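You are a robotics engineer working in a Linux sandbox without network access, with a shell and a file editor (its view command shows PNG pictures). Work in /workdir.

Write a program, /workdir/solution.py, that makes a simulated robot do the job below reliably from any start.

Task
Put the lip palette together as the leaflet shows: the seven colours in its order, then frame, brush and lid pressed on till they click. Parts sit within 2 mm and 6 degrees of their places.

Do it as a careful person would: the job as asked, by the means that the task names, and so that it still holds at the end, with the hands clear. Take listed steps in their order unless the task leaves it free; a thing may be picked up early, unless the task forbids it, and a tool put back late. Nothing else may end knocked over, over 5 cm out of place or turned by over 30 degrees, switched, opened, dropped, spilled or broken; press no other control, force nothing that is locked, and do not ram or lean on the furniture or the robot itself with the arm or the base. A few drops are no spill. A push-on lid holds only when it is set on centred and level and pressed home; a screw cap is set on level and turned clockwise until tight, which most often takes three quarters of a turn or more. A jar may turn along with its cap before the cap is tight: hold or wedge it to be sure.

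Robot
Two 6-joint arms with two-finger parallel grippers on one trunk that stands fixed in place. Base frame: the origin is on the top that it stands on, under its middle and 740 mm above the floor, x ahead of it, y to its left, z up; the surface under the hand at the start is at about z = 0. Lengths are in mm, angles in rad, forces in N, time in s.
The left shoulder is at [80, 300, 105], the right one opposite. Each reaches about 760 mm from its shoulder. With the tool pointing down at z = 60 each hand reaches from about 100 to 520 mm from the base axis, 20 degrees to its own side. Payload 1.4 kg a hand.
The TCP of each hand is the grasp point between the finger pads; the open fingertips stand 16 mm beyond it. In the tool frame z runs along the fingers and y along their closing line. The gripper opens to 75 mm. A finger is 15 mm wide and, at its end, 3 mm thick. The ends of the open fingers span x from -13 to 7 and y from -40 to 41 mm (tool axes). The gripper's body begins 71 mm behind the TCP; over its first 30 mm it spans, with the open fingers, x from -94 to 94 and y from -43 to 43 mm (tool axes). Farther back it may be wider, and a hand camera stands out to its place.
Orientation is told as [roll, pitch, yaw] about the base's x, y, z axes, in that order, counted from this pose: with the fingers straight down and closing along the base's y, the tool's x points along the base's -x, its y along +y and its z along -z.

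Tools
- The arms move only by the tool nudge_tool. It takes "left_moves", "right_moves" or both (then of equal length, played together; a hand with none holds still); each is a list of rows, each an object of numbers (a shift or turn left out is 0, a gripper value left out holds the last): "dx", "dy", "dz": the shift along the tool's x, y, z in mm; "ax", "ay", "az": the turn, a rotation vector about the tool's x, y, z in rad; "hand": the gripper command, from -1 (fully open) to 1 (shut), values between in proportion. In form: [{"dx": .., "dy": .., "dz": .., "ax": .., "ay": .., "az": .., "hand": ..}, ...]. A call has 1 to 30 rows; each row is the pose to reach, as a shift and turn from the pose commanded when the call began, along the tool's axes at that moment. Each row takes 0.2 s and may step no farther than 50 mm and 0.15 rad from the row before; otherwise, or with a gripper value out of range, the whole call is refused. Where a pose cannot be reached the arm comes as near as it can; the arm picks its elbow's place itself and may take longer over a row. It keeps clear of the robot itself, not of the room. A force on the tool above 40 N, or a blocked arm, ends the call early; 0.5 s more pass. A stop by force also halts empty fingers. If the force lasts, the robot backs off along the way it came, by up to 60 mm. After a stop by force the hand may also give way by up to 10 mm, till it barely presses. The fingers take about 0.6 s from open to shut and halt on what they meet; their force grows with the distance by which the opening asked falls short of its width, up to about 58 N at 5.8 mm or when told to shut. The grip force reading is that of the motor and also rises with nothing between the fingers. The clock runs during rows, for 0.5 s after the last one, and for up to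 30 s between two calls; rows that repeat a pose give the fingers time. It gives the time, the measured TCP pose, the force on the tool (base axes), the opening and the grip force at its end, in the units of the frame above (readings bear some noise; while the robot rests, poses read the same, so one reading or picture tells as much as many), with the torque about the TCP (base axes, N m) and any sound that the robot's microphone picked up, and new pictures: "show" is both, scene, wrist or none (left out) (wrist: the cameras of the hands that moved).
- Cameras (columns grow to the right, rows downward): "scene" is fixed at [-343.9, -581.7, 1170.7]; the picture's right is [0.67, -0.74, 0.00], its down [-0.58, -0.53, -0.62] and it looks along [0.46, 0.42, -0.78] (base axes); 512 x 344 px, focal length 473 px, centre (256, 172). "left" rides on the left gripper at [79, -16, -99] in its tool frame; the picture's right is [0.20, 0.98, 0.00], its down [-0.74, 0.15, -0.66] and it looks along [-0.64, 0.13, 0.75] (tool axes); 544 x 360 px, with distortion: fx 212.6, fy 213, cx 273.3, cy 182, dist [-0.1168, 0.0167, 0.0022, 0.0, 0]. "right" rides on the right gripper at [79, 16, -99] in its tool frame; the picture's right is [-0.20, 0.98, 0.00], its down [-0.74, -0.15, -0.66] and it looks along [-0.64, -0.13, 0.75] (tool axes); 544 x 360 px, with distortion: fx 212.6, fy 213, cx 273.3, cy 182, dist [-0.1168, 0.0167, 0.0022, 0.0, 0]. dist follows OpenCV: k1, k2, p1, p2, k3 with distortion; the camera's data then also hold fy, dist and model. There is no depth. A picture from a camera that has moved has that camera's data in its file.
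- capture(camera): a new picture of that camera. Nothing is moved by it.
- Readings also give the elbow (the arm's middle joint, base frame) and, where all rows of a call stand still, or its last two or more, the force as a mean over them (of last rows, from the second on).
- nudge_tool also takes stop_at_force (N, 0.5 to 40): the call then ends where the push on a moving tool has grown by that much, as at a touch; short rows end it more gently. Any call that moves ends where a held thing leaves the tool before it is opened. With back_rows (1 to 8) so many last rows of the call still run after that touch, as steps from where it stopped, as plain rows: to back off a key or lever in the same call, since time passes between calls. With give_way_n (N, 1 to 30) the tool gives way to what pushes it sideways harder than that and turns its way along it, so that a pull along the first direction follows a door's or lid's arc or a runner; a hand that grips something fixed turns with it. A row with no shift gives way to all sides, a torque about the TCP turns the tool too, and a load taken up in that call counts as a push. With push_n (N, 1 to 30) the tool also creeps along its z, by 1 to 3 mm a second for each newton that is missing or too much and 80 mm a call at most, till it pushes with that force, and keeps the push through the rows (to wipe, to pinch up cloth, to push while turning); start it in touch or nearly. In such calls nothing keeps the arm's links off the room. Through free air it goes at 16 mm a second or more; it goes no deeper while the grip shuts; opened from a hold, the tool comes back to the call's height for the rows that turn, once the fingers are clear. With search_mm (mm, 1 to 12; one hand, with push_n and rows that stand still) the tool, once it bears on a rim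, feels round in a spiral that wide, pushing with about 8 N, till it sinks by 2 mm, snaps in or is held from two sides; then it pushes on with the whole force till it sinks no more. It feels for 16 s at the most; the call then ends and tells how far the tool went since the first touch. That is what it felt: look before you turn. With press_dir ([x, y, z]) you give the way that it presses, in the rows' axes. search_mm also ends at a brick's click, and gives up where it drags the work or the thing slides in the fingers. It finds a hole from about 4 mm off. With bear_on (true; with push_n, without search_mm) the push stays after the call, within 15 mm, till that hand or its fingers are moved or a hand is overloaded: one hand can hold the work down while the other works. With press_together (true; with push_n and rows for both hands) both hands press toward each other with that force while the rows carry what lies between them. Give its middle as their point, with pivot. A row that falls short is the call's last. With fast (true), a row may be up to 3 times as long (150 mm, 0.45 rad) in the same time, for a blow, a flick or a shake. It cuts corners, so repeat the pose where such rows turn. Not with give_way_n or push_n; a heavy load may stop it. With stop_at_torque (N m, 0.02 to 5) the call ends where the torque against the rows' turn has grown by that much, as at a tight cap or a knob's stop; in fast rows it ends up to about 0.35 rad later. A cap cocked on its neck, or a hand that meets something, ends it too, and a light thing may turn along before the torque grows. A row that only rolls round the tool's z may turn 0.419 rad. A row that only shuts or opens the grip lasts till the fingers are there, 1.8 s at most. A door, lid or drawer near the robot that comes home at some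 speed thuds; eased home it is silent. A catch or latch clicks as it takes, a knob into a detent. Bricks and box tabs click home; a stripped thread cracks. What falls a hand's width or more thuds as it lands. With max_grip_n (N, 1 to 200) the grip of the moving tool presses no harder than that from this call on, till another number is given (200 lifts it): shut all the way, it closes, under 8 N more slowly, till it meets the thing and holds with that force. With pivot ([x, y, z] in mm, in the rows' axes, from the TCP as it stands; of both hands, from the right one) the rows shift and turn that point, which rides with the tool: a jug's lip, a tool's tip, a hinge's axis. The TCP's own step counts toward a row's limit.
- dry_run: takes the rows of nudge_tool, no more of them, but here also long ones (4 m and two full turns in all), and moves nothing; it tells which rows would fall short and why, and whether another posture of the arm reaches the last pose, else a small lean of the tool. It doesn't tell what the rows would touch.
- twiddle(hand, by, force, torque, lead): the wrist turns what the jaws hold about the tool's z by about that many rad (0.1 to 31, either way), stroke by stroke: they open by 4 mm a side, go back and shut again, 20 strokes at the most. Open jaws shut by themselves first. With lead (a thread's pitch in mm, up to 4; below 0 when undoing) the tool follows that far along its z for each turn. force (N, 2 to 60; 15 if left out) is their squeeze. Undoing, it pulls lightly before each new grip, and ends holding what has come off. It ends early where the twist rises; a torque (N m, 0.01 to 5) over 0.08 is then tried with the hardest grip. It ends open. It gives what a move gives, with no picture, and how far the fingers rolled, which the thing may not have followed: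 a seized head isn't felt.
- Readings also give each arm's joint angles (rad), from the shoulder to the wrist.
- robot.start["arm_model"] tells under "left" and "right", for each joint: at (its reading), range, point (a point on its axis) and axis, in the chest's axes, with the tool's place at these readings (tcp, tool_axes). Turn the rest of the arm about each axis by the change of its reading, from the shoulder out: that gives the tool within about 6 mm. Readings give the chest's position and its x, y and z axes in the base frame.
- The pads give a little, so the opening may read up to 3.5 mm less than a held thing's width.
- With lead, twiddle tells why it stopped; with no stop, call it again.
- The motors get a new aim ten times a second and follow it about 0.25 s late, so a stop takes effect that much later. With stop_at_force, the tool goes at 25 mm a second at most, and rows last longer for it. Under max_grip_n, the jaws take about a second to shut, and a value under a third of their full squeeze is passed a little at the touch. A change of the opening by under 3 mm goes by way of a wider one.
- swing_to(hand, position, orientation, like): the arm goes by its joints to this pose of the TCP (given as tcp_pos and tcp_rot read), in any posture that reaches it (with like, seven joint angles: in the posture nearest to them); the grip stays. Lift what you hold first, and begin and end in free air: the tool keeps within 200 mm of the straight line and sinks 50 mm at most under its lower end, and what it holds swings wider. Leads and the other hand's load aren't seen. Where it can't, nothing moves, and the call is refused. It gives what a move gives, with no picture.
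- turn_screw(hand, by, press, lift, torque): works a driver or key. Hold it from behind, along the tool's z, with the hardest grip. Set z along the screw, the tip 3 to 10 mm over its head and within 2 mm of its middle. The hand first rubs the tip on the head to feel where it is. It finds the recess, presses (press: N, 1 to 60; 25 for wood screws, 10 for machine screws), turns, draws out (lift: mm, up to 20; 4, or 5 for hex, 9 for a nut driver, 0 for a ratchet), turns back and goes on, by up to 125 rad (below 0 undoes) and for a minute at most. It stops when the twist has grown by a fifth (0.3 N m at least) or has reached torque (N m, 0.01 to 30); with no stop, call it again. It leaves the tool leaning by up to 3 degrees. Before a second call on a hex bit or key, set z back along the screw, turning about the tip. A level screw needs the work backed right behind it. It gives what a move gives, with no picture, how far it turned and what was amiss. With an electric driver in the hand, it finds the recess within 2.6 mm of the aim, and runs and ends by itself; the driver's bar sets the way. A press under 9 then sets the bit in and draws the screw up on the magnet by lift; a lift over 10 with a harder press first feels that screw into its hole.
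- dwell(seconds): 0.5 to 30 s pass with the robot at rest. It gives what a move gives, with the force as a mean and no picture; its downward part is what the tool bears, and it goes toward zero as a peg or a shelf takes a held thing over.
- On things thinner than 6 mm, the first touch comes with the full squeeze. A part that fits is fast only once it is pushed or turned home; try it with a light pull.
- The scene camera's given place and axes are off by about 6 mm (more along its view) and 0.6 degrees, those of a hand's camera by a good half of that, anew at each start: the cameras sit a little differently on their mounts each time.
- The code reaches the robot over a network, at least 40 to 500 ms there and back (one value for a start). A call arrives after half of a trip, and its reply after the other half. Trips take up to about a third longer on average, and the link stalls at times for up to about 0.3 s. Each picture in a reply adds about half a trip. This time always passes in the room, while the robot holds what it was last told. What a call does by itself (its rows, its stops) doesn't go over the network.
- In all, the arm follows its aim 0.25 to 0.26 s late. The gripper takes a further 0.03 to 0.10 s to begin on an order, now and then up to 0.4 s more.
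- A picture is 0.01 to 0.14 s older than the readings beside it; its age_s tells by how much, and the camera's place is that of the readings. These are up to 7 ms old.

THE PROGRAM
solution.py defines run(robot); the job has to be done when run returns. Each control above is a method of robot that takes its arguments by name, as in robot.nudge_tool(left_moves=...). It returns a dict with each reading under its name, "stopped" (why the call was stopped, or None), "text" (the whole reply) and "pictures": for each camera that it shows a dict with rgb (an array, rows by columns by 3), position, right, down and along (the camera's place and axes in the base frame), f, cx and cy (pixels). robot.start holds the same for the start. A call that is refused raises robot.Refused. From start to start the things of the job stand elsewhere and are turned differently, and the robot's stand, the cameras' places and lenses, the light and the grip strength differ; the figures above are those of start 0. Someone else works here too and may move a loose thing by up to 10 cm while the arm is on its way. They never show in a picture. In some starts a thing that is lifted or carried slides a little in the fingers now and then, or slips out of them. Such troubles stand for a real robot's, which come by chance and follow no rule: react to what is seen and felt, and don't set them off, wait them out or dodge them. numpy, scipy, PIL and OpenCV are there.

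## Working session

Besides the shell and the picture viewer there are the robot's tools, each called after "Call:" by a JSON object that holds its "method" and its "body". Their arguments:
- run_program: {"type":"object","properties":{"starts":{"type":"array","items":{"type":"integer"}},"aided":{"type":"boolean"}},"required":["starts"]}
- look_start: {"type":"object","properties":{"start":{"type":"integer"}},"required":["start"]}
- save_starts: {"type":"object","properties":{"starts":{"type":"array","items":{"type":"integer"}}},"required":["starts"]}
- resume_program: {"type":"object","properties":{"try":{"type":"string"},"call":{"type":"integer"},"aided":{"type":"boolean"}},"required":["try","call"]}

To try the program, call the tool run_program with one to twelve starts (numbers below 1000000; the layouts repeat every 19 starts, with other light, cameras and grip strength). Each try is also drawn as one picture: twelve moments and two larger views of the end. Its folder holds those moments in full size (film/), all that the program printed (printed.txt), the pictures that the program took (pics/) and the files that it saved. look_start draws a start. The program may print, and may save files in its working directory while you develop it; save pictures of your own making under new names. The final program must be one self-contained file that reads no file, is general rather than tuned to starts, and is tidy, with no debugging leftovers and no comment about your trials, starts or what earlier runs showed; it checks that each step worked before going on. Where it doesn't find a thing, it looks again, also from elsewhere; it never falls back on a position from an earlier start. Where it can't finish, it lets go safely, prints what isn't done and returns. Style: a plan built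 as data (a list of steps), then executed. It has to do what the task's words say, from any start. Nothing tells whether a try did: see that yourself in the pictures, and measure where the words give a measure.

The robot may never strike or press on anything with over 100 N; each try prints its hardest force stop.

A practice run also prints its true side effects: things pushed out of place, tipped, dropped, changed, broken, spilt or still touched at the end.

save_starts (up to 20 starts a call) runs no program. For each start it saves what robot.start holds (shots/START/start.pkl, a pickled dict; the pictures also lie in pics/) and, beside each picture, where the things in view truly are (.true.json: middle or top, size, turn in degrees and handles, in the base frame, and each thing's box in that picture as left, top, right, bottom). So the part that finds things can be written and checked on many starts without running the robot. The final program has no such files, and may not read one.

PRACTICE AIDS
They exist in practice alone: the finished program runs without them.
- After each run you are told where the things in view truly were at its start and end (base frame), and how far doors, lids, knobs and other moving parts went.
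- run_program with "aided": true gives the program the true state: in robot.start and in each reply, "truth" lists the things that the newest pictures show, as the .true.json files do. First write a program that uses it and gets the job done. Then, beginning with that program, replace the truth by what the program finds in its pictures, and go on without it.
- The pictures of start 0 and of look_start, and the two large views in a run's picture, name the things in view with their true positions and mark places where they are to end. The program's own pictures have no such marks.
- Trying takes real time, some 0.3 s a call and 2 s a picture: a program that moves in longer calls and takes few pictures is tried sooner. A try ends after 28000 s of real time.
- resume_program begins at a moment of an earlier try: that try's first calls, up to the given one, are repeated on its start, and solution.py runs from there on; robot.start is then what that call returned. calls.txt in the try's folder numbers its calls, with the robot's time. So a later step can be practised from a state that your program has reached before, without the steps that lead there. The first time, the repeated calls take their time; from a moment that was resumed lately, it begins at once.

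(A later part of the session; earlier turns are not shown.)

```bash
cd /workdir && f(){ awk "/FAULT $2/,/SETDOWN/" runs/027_start$1/out.txt | grep -v " nu \| sw " | cut -c1-200; }; f 38 gold; echo; f 40 orange; echo; f 43 gold; echo; awk '/FAULT lid/,0' runs/027_start41/out.txt | cut -c1-200 | head -32
```

```text
   FAULT gold 1.0
>> lay: injected slip
   ADOPT gold v 53 q0.72 n47 m19 None -> [199.4   5.4  14.7] 105.0 [203.0, 0.0, 12.0] 104.0
53 l nuP [188.2  25.7 119. ] Fz-0 w14  cas:0.60/188 | T [203   0   5] 104 t0 inC [-54.1   6.3] dC [-4.8 -0.6  9.6] 1.0
   ALLOWS right [200.3   5.1  36.2] lean 0.10 (8,) True
   ALLOWS right [201.2  -0.3  26.6] lean 0.12 (8,) True
   PICK gold right lean 0.12 w 30.0
   ADOPT gold v 59 q0.79 n47 m23 [198.9   5.4  14.8] -> [200.1  -4.   14.4] 105.0 [203.0, 0.0, 12.0] 104.0
59 r nuP [203.2   1.6  80.2] Fz0 w75  cas:0.73/142 gol:0.72/36/m12 | T [203   0   5] 104 t0 inC [-54.1   6.3] dC [ 4.6 -1.7  9.3] 1.3
   ADOPT gold v 60 q0.73 n40 m16 [199.9  -3.9  14.4] -> [200.5  -7.6  13.9] 107.0 [203.0, 0.0, 12.0] 104.0
60 r nuP [203.   -8.3  50.6] Fz1 w45  cas:0.71/128 gol:0.73/23/c10 | T [203   0   5] 104 t0 inC [-54.1   6.3] dC [ 8.3 -2.   8.8] 2.9
>> lay: the fingers did not take the gold
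   ALLOWS left [200.6 -10.3  35.5] lean 0.12 (8,) True
   ALLOWS left [200.8  -1.8  26.4] lean 0.12 (8,) True
   PICK gold left lean 0.12 w 30.0
70 l nuP [204.6 -13.4  80.2] Fz-1 w75  cas:0.52/235 gol:0.74/47 | T [203   0   5] 104 t0 inC [-54.1   6.3] dC [ 1.2 -0.4  3.5] -0.7
   ADOPT gold v 71 q0.79 n47 m23 [200.4  -0.3   8.7] -> [192.5  27.7  14.6] 104.0 [203.0, 0.0, 12.0] 104.0
71 l nuP [203.6  -5.4  45.7] Fz-1 w49  cas:0.54/185 gol:0.74/34 | T [203   0   5] 104 t0 inC [-54.1   6.3] dC [-27.9  -1.3   9.4] 0.0
>> lay: the gold has been moved
   ALLOWS left [192.2  28.1  36.1] lean 0.09 (8,) True
   ALLOWS left [200.    1.9  26.6] lean 0.12 (8,) True
   PICK gold left lean 0.12 w 30.0
   ADOPT gold v 76 q0.62 n34 m10 [192.6  27.7  14.7] -> [199.2  11.   14.4] 8.0 [203.0, 0.0, 12.0] 104.0
76 l nuP [191.3  31.7  80. ] Fz0 w75  cas:0.51/229 !gol:0.69/40/c64 | T [203   0   5] 104 t0 inC [-54.1   6.3] dC [-10.    1.1   9.2] 84.4
>> lay: the gold has been moved
   ALLOWS left [199.4  11.4  35.9] lean 0.06 (8,) True
   ALLOWS left [200.1   1.9  26.7] lean 0.12 (8,) True
   PICK gold left lean 0.12 w 30.0
   ADOPT gold v 80 q0.71 n40 m15 [199.4  11.   14.4] -> [195.4  -0.6  14.5] 102.0 [203.0, 0.0, 12.0] 104.0
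80 l nuP [198.2  11.7  81.1] Fz-0 w75  cas:0.60/235 gol:0.72/20 | T [203   0   5] 104 t0 inC [-54.1   6.3] dC [ 0.3 -5.5  9.2] -1.9
>> lay: the gold has been moved
   ALLOWS right [195.7   0.2  35.9] lean 0.04 (8,) True
   ALLOWS right [200.7  -0.3  26.8] lean 0.12 (8,) True
   PICK gold right lean 0.12 w 30.0
   ADOPT gold v 86 q0.81 n47 m23 [195.4  -0.6  14.5] -> [199.6  -3.8  14.4] 105.0 [203.0, 0.0, 12.0] 104.0
86 r nuP [197.2  -1.2  81.1] Fz0 w74  cas:0.73/150 !gol:0.54/40/c51 | T [203   0   5] 104 t0 inC [-54.1   6.3] dC [ 4.4 -2.2  9.1] 1.2
87 r nuP [201.6  -7.8  51.7] Fz-0 w45  cas:0.70/127 gol:0.75/30/c10 | T [203   0   5] 104 t0 inC [-54.1   6.3] dC [ 1.2 -1.4  1.6] 2.2
90 r nuP [202.4  -5.2  53.5] Fz0 w29  gol:0.74/51 SLID[-0.1  0.1 -1.2 -0.3 -0.2  0.2] cas:0.77/117 | T [202  -3  31] 105 t0 inC [-51.2   5.5] dC [ 1.2 -0.6  0.3] 1.5
   SETDOWN [260.  40.   0.]

   FAULT orange 1.0
>> lay: injected slip
   ADOPT orange v 75 q0.75 n46 m20 None -> [343.5  48.8  14.9] 3.0 [347.0, 43.0, 12.0] 1.0
75 l nuP [322.2  67.  119.7] Fz0 w14  cas:0.63/168 | T [347  43   5] 1 t0 inC [-27.9   5.5] dC [-2.1  5.8  9.9] 2.0
   PICK orange left lean 0.12 w 30.0
76 l nuP [349.5  45.4  80.8] Fz-1 w75  cas:0.65/231 ora:0.65/47 | T [347  43   5] 1 t0 inC [-27.9   5.5] dC [0.7 3.9 4. ] 1.5
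   ADOPT orange v 77 q0.74 n47 m20 [346.4  46.9   8.7] -> [341.   43.2  15. ] 2.0 [347.0, 43.0, 12.0] 1.0
77 l nuP [350.9  46.   45.1] Fz-2 w45  cas:0.65/184 ora:0.66/36 | T [347  43   5] 1 t0 inC [-27.9   5.5] dC [-4.7  0.3 10. ] 0.7
>> lay: the fingers did not take the orange
   PICK orange right lean 0.12 w 30.0
85 r nuP [333.9  42.3  80.9] Fz-1 w75  cas:0.61/222 ora:0.83/28 | T [347  43   5] 1 t0 inC [-27.9   5.5] dC [-5.   1.   9.5] -0.8
86 r nuP [336.6  43.3  52.1] Fz-0 w45  cas:0.63/205 ora:0.82/26 | T [347  43   5] 1 t0 inC [-27.9   5.5] dC [-3.1  1.   5.8] -1.0
89 r nuP [336.5  44.3  57.9] Fz1 w26  ora:0.70/37 SLID[-0.6 -0.1 -0.6 -0.1  0.6  0.3] cas:0.62/137 | T [344  45  31] 1 t1 inC [-30.9   7.5] dC [-3.9 -0.4  4.6] -0.3
   SETDOWN [300. -40.   0.]

   FAULT gold 1.0
>> lay: injected slip
   ADOPT gold v 72 q0.77 n47 m22 None -> [318.4 -54.8  14.7] 64.0 [326.0, -53.0, 12.0] 63.0
72 r nuP [308.2 -70.4 120.2] Fz-1 w42  cas:0.63/173 | T [326 -53   5] 63 t0 inC [-53.7   6.3] dC [-3.9  5.3  9.4] 1.0
   PICK gold right lean 0.00 w 30.0
73 r nuP [318.6 -56.4  79.7] Fz1 w75  cas:0.64/225 gol:0.79/37 | T [326 -53   5] 63 t0 inC [-53.7   6.3] dC [-2.9  4.5  6.7] 0.9
   ADOPT gold v 74 q0.78 n38 m18 [319.5 -54.4  11.9] -> [309.  -80.8  14.3] 63.0 [326.0, -53.0, 12.0] 63.0
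74 r nuP [318.9 -54.9  48.9] Fz-0 w49  cas:0.64/211 gol:0.70/27 | T [326 -53   5] 63 t0 inC [-53.7   6.3] dC [-31.1   1.7   8.9] 0.7
>> lay: the gold has been moved
   PICK gold right lean 0.12 w 30.0
   ADOPT gold v 77 q0.74 n40 m17 [309.  -80.8  14.3] -> [319.5 -57.9  14.7] 63.0 [326.0, -53.0, 12.0] 63.0
77 r nuP [314.5 -77.9  80.5] Fz-1 w75  cas:0.63/229 !gol:0.73/47/c32 | T [326 -53   5] 63 t0 inC [-53.7   6.3] dC [-5.9  2.8  9.3] 0.5
>> lay: the gold has been moved
   PICK gold left lean 0.12 w 30.0
   ADOPT gold v 81 q0.83 n47 m25 [319.4 -57.8  14.7] -> [324.7 -48.9  14.3] 62.0 [326.0, -53.0, 12.0] 63.0
81 l nuP [320.2 -52.7  82. ] Fz-1 w75  cas:0.69/145 gol:0.61/38 | T [326 -53   5] 63 t0 inC [-53.7   6.3] dC [4.4 2.3 9. ] -0.7
82 l nuP [326.8 -45.3  51. ] Fz0 w46  cas:0.65/129 gol:0.64/46 | T [326 -53   5] 63 t0 inC [-53.7   6.3] dC [2.8 2.5 5.3] -1.3
85 l nuP [327.4 -46.7  57.1] Fz-0 w26  gol:0.69/43 SLID[-0.4  0.5 -2.5 -0.7 -0.7  0.3] cas:0.71/115 | T [325 -50  30] 62 t1 inC [-51.    7.7] dC [2.5 0.5 3.1] 0.2
   SETDOWN [260. -40.   0.]

   FAULT lid 0.5
196 l nu [342.5  59.9  87.4] Fz-0 w67  | T [338  38   5] -99 t9 d [ 4.5 -0.6 62.4] 9.5
197 l nu [342.9  59.7  90.6] Fz0 w0  | T [338  38   5] -99 t9 d [ 5.  -1.1 65.9] 9.4
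>> press_on: injected slip
198 l nu [342.9  59.7  90.6] Fz0 w0  | T [338  38   5] -99 t9
199 l nu [342.9  59.7  90.6] Fz0 w14  | T [338  38   5] -99 t9
200 l nu [342.9  59.7  90.6] Fz0 w14  | T [338  38   5] -99 t9
201 l sw [342.9  59.7  90.6] Fz-1 w14  | T [338  38   5] -99 t9
   ADOPT lid v 202 q0.78 n79 m35 None -> [336.8  39.2  12.2] 81.0 [338.0, 38.0, 21.0] -99.0
202 l nuP [315.9  62.6 119.9] Fz-2 w14  cas:0.65/165 | T [338  38   5] -99 t9 d [-1.2  1.2  7.2] 0.4
   PICK lid right lean 0.36 w 58.0
203 l nu [276.  549.5 129.2] Fz-2 w14  | T [338  38   5] -99 t9 d [-1.2  1.2  7.2] 0.4
204 l nu [210.  589.6 129.9] Fz2 w14  | T [338  38   5] -99 t9 d [-1.2  1.2  7.2] 0.4
205 r nu [391.1 -90.6  85.3] Fz0 w75  | T [338  38   5] -99 t9 d [-1.2  1.2  7.2] 0.4
206 r nuP [339.2  -8.9  76.1] Fz-0 w75  !cas:0.31/156 lid:0.66/92 | T [338  38   5] -99 t9 d [-2.   1.6  7.8] 0.3
207 r nuP [336.9   3.3  49.9] Fz0 w75  !cas:0.30/154 lid:0.64/90 | T [338  38   5] -99 t9 d [-2.1  1.7  7.8] 0.3
208 r nu [333.7  11.6  32. ] Fz1 w75  | T [338  38   5] -99 t9 d [-2.1  1.7  7.8] 0.3
209 r nu [333.7  11.4  30.8] Fz-1 w58  | T [337  38   5] -99 t9 d [-1.8  1.8  7.9] 0.2
210 r nuP [335.4   1.4  52.7] Fz-2 w58  lid:0.65/78 SLID[-0.8 -0.1 -0.7 -0.7  0.3 -0. ] !cas:0.28/105 | T [338  28  27] -99 t9 d [-1.6  1.5  6.9] 0.1
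211 r nuP [251.6 140.8  58.6] Fz-1 w58  lid:0.58/78 cas:0.61/123 | T [253 166  38] -89 t1 inC [  4. -61.] dC [-0.7 -0.5 -0. ] -1.2
212 r nuP [251.8 140.6  51.3] Fz-1 w58  lid:0.64/77 cas:0.60/117 | T [251 167  31] -89 t1 inC [  3. -63.] dC [-0.5 -0.2 -0.4] -0.9
213 r nuP [313.7 141.8  51.9] Fz-2 w58  lid:0.68/76 | T [313 168  33] -89 t1 inC [ 2. -1.] dC [ 0.5  0.7 -0.9] -1.0
214 r nu [313.9 143.7  35.7] Fz-0 w58  | T [314 170  16] -89 t0 inC [0. 0.] dC [0.5 0.2 0.1] -1.1
215 r nu [312.  144.7  35.1] Fz3 w58  | T [314 170  16] -89 t0 inC [0. 0.] dC [-0.7 -1.8 -0.4] -1.0
216 r nu [313.6 143.4  33.8] Fz2 w58  | T [315 170  15] -90 t1 inC [0. 1.] dC [ 0.6 -1.1 -0.6] -0.2
217 r nu [313.5 143.7  33.7] Fz3 w58  | T [315 170  15] -90 t1 inC [0. 1.] dC [ 0.1 -1.1 -0.5] -0.2
218 r nu [312.6 144.4  33.6] Fz9 w58  | T [315 170  15] -90 t1 inC [0. 1.] dC [-0.7 -2.  -0.4] -0.2
219 r nu [313.2 142.2  52.7] Fz-0 w58  | T [314 168  30] -89 t2 inC [2. 0.] dC [ 0.1 -0.7  2.7] -1.1
220 r nuP [252.1 140.6  56.9] Fz-2 w58  lid:0.62/79 cas:0.60/122 | T [252 167  34] -89 t2 inC [  3. -62.] dC [ 0.1 -0.3  2.4] -1.1
221 r nuP [251.2 141.1  50. ] Fz0 w58  lid:0.65/79 cas:0.58/117 | T [252 167  29] -89 t1 inC [  3. -62.] dC [-0.2 -0.8  0.2] -1.1
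222 r nuP [313.2 141.5  52.4] Fz-1 w58  lid:0.63/75 | T [314 168  33] -90 t1 inC [2. 0.] dC [ 0.8 -0.5 -0.8] -0.3
223 r nu [314.2 143.2  35.4] Fz2 w58  | T [315 170  16] -90 t0 inC [-1.  0.] dC [ 1.8  0.6 -0.3] -0.3
```

```bash
cd /workdir && awk '/FAULT lid/,0' runs/027_start41/out.txt | awk '/^[0-9]+ r nu /' | sed -n '8,400p' | awk '{print}' | grep -v "Fz-\|Fz0 \|Fz1 \|Fz2 \|Fz3 \|Fz4 \|Fz5 " | cut -c1-150 | head -50; echo; for d in runs/02[4-7]_*; do awk '/== step 12/,0' $d/out.txt | grep -B5 "heard: snap" | awk '/ nu /{printf "%s ", $0 ~ /Fz/ ? gensub(/.*(Fz[-0-9]+).*/,"\\1",1) : ""} END{print ""}' | sed "s|^|$d |"; done 2>&1 | head -40
```

```text
218 r nu [312.6 144.4  33.6] Fz9 w58  | T [315 170  15] -90 t1 inC [0. 1.] dC [-0.7 -2.  -0.4] -0.2
226 r nu [312.6 143.8  34. ] Fz7 w58  | T [315 170  15] -90 t1 inC [-1.  0.] dC [ 0.9 -0.9 -0.3] -0.2
227 r nu [312.8 143.6  33. ] Fz8 w58  | T [315 170  15] -90 t1 inC [-1.  0.] dC [ 0.9 -0.7 -1.2] -0.2
235 r nu [313.1 142.8  33.5] Fz7 w58  | T [316 169  15] -90 t1 inC [-1.  1.] dC [ 1.1 -1.4 -0.6] -0.1
236 r nu [313.9 142.2  32.9] Fz8 w58  | T [316 169  16] -90 t0 inC [-1.  1.] dC [ 1.7 -0.6 -2.2] -0.3
244 r nu [314.1 142.5  33. ] Fz7 w58  | T [316 169  16] -90 t0 inC [-1.  1.] dC [ 1.2 -0.4 -2.7] -0.3
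245 r nu [312.2 143.6  32.8] Fz7 w58  | T [316 169  15] -90 t1 inC [-1.  0.] dC [-0.1 -1.3 -1.7] -0.2
254 r nu [313.6 142.2  32.4] Fz9 w58  | T [316 168  15] -90 t1 inC [0. 0.] dC [-0.1  0.1 -1.5] -0.2
263 r nu [311.9 142.8  33.1] Fz7 w58  | T [316 168  15] -90 t0 inC [-1.  0.] dC [ 0.1 -1.4 -0.8] -0.5
273 r nu [312.7 142.5  33.1] Fz6 w58  | T [316 168  15] -90 t1 inC [-1.  0.] dC [ 0.2 -0.8 -0.8] -0.2
274 r nu [312.9 142.3  32.4] Fz6 w58  | T [316 168  15] -90 t1 inC [-1.  0.] dC [ 0.3 -0.7 -1.3] -0.1
282 r nu [312.6 141.8  32.9] Fz6 w58  | T [316 167  15] -90 t0 inC [0. 0.] dC [-0.4 -0.9 -1.1] -0.3
283 r nu [312.8 141.7  32.4] Fz7 w58  | T [316 167  15] -90 t1 inC [0. 0.] dC [-0.4 -0.8 -1.4] -0.3
291 r nu [313.4 141.   32.9] Fz7 w58  | T [316 166  15] -90 t1 inC [0. 0.] dC [-0.  -0.3 -0.5] -0.2
292 r nu [312.9 141.2  32.3] Fz6 w58  | T [316 166  15] -90 t1 inC [0. 0.] dC [-0.3 -0.8 -1.1] -0.2
301 r nu [312.1 141.9  31.6] Fz7 w58  | T [316 167  15] -90 t1 inC [-1.  0.] dC [ 0.  -1.6 -2.1] -0.3
310 r nu [314.7 140.9  32. ] Fz6 w58  | T [317 166  15] -89 t1 inC [0. 1.] dC [-0.2 -0.1 -1.2] -1.2
318 r nu [312.1 141.4  33.3] Fz7 w58  | T [316 166  15] -90 t1 inC [-1.  0.] dC [ 0.2 -1.6 -0.3] -0.5
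319 r nu [312.4 141.3  31.9] Fz6 w58  | T [316 166  15] -90 t1 inC [0. 0.] dC [-0.8 -1.4 -1.5] -0.4
330 r nu [312.8 141.4  31.6] Fz6 w58  | T [316 166  15] -90 t1 inC [-1.  0.] dC [-0.1 -1.1 -1.8] -0.2
337 r nu [313.7 140.7  32.8] Fz6 w58  | T [316 166  15] -90 t1 inC [-1.  0.] dC [ 0.8 -0.2 -0.6] -0.3
338 r nu [313.3 141.   32.3] Fz6 w58  | T [316 166  15] -90 t1 inC [-1.  0.] dC [ 0.3 -0.6 -1. ] -0.3
339 r nu [313.1 141.7  32.4] Fz8 w58  | T [316 166  15] -90 t1 inC [-1.  0.] dC [-0.5 -0.8 -0.6] -0.2
347 r nu [313.7 140.6  32.6] Fz7 w58  | T [317 165  15] -90 t1 inC [-1.  1.] dC [ 0.6 -1.3 -0.6] -0.2
348 r nu [313.8 140.7  31.6] Fz7 w58  | T [317 165  15] -90 t1 inC [0. 1.] dC [-0.7 -1.2 -1.3] -0.2
356 r nu [312.8 141.4  32. ] Fz7 w58  | T [317 165  16] -90 t0 inC [0. 1.] dC [-1.2 -2.3 -2.3] -0.2
357 r nu [313.5 141.4  31.6] Fz7 w58  | T [317 165  15] -90 t1 inC [0. 1.] dC [-1.3 -1.7 -1.4] -0.2
366 r nu [315.6 140.5  32.3] Fz8 w58  | T [317 165  15] -89 t1 inC [0. 0.] dC [-0.6  1.3 -0.5] -1.1
374 r nu [312.8 140.9  32.1] Fz6 w58  | T [316 164  15] -90 t1 inC [0. 0.] dC [-1.  -1.5 -0.7] -0.2
375 r nu [312.9 140.8  31.6] Fz6 w58  | T [317 164  16] -90 t0 inC [0. 1.] dC [-1.  -2.4 -2.2] -0.2
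385 r nu [313.4 141.3  34.5] Fz7 w58  | T [317 165  16] -89 t0 inC [-1.  0.] dC [ 0.3 -0.8 -0.5] -1.2
386 r nu [313.3 141.4  33.8] Fz7 w58  | T [317 165  16] -89 t0 inC [-1.  0.] dC [ 0.1 -0.9 -0.9] -1.2
395 r nu [314.  140.7  33.2] Fz8 w58  | T [317 165  15] -89 t0 inC [-1.  0.] dC [ 0.3 -0.5 -1.5] -1.1
403 r nu [315.7 139.9  34.3] Fz6 w58  | T [317 164  15] -89 t1 inC [0. 0.] dC [-0.1  1.3  0.8] -1.2
404 r nu [314.5 141.   33.5] Fz8 w58  | T [317 164  15] -89 t1 inC [0. 0.] dC [-1.4 -0.   0.1] -1.1
412 r nu [314.  141.6  34. ] Fz6 w58  | T [317 165  16] -89 t0 inC [-1.  0.] dC [-0.6 -0.1  0.4] -1.3
413 r nu [314.1 141.7  33.2] Fz10 w58  | T [317 165  15] -89 t0 inC [-1.  0.] dC [-0.8  0.1  0.9] -1.4
421 r nu [316.4 140.1  34.8] Fz6 w58  | T [318 165  16] -89 t0 inC [-1.  1.] dC [ 0.1  0.7 -1. ] -0.4
422 r nu [314.9 141.2  33.4] Fz7 w58  | T [318 165  15] -89 t1 inC [-1.  1.] dC [-1.1 -0.9 -1.2] -0.2
429 r nu [314.  142.6  34.4] Fz6 w58  | T [318 166  16] -89 t0 inC [-1.  1.] dC [-1.2 -1.4  0.5] -0.3
430 r nu [313.9 142.8  33.9] Fz6 w58  | T [318 166  16] -89 t0 inC [-1.  1.] dC [-1.5 -1.4  0.1] -0.3
431 r nu [313.9 142.5  32.9] Fz8 w58  | T [318 166  15] -89 t0 inC [0. 1.] dC [-2.4 -1.4  0.3] -0.4
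441 r nu [314.3 142.1  33.8] Fz6 w58  | T [317 166  16] -89 t0 inC [-1.  0.] dC [-1.7 -0.3 -0.7] -0.2
442 r nu [314.2 142.5  33.1] Fz7 w58  | T [318 166  15] -89 t1 inC [-1.  1.] dC [-2.3 -1.5 -0.2] -0.2
451 r nu [314.9 142.   33. ] Fz8 w58  | T [317 166  15] -89 t1 inC [-1.  0.] dC [-0.8 -0.2 -0.9] 0.1
468 r nu [315.1 141.6  33.4] Fz6 w58  | T [318 165  15] -89 t1 inC [-1.  0.] dC [-1.1 -0.1 -0.6] 0.1
469 r nu [315.6 141.1  32.3] Fz7 w58  heard: snap | T [318 164  15] -89 t0 inC [ 1. -0.]

runs/024_start20 Fz3 Fz2 Fz6 Fz7 Fz9 
runs/024_start23 Fz3 Fz7 Fz11 
runs/024_start24 Fz1 Fz4 Fz6 Fz8 Fz9 
runs/024_start25 Fz2 Fz4 Fz10 
runs/024_start31 Fz2 Fz3 Fz5 Fz8 
runs/024_start35 
runs/025_start26 Fz1 Fz7 Fz10 
runs/025_start27 
runs/025_start28 
runs/025_start29 Fz2 Fz3 Fz6 Fz9 
runs/025_start30 Fz2 Fz4 Fz7 Fz11 
runs/025_start32 Fz2 Fz5 Fz10 Fz14 
runs/025_start33 
runs/025_start34 Fz1 Fz3 Fz5 Fz8 Fz10 
runs/025_start36 Fz2 Fz6 Fz10 Fz13 
runs/025_start37 Fz2 Fz6 Fz10 Fz14 
runs/025_start54 Fz2 Fz6 Fz10 
runs/026_start27 Fz2 Fz3 Fz7 Fz10 
runs/026_start28 Fz1 Fz3 Fz7 Fz10 
runs/026_start33 Fz0 Fz3 Fz6 Fz6 Fz9 
runs/026_start36 Fz2 Fz6 Fz9 
runs/027_start38 Fz2 Fz6 Fz8 
runs/027_start40 
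runs/027_start41 Fz2 Fz2 Fz4 Fz6 Fz7 
runs/027_start43 
runs/027_start44 
runs/027_start48 
```

```bash
cd /workdir && cat src/30_arm.py | sed -n 55,96p; cat u12.py
```

```text
        swivel = unit(np.cross(z_axis, normal))
        pitch = np.pi + np.arctan2(-swivel[..., 2], (swivel[..., :2] * unit(away)).sum(-1))
        span = (wrist[..., 2] + 1j * np.linalg.norm(away, axis=-1) - self.shoulder
                - self.links[2] * np.exp(1j * pitch))
        upper, fore = np.abs(self.links[:2])
        cosine = (np.abs(span) ** 2 - upper ** 2 - fore ** 2) / (2 * upper * fore)
        bend = np.arccos(np.where(np.abs(cosine) < 1, cosine, np.nan))
        shoulder = np.angle(span) - np.angle(upper + fore * np.exp(1j * bend)) - np.angle(self.links[0])
        elbow = bend - np.angle(self.links[1] / self.links[0])
        roll = np.arctan2((np.cross(swivel, -x_axis) * z_axis).sum(-1), -(swivel * x_axis).sum(-1))
        tilt = np.arccos(np.clip(-self.side * (z_axis * normal).sum(-1), -1, 1))
        return self.zero + np.stack([-self.side * bearing, shoulder, elbow, pitch - shoulder - elbow,
                                     tilt, -self.side * roll], -1)

    def slack(self, joints):
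        """How far the joints are from the nearest end of their ranges; -1 where out of reach."""
        room = np.minimum(joints - self.limits[:, 0], self.limits[:, 1] - joints)
        return np.nan_to_num(room.min(-1), nan=-1.0)

    def read(self, reading):
        told = np.array(reading[self.name + "_joint angles"])[JOINTS]
        solved = self.solve(read_pose(reading, self.name))
        return (told + solved) / 2 if np.abs(told - solved).max() < 0.01 else told


class Arm(Chain):
    """One arm with the joint angles that it was told to take and what it last read."""

    def __init__(self, start, name):
        super().__init__(start, name)
        self.aim, self.opening, self.astray, self.parked = self.read(start), 75.0, True, False
        self.note(start)

    def note(self, reading):
        self.joints, self.width = self.read(reading), reading[self.name + "_width"]
        self.force = np.array(reading[self.name + "_wrist_force"])

    def rows(self, path):
        told = self.forward(self.aim)[0]
        return [dict(zip(("dx", "dy", "dz", "ax", "ay", "az"),
                         step_between(told, self.forward(joints)[0]).tolist()),
                     hand=1 - self.opening / 37.5) for joints in path]
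from lab import *
import json
def layout(s):
    T={}
    for c in('scene','left','right'):
        for t in json.load(open('shots/%d/pics/000_%s.true.json'%(s,c)))['things']:
            n=TN[t['name']];T[n]=flat(*t['centre'][:2],t['centre'][2] if n=='brush' else t['foot_top_z'][0],np.radians(t['yaw']))
    for r in TRUTH:
        if r.endswith('start%d'%s): T.update(truth(r))
    if 'leaflet' in T: T['leaflet']=T['leaflet']@flat(0,-96)
    return T
SEATS={**{c:pan_seats(i) for i,c in enumerate('beige gold orange pink red purple brown'.split())},**COVER_SEATS}
def world(s):
    st=pickle.load(open('shots/%d/start.pkl'%s,'rb'));W=World([Arm(st,h) for h in('left','right')]);T=layout(s)
    for n,p in T.items(): W.put(W.things[n],p,[1]*6)
    return W
if __name__=='__main__':
  for s in range(19):
    W=world(s);o=[];t0=time.time();case=W.things['case']
    for n,seats in SEATS.items():
        t=W.things[n];goals=W.where(case)@seats
        if t.pose is None: o.append(n[:3]+'?');continue
        d=n[:3]
        for k in range(3):
            ts=takes(W,t,goals)
            if not ts: d+=' NONE';break
            k=ts[0];d+=' %s%.1f'%(k.arm.name[0],k.cost);lean=np.arccos(-k.grip.tool[2,2])
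            if lean>.2: d+='(%.1f)'%lean
            if k.goal is not None: break
            spots=free_spots(W,t);c=np.linalg.norm(spots[:,:2,3]-W.where(t)[:2,3],axis=1)/300+onward_costs(W,t,spots,goals)+tool_costs(W,k.arm,spots@k.grip.tool,k.grip.width,(t,),.01)
            W.put(t,spots[c.argmin()],[1]*6);d+=' via(%d,%d)/%d'%(*spots[c.argmin()][:2,3],len(spots))
        t.pose=None;o.append(d)
    print(s,'|'.join(o),round(time.time()-t0),flush=True)
```

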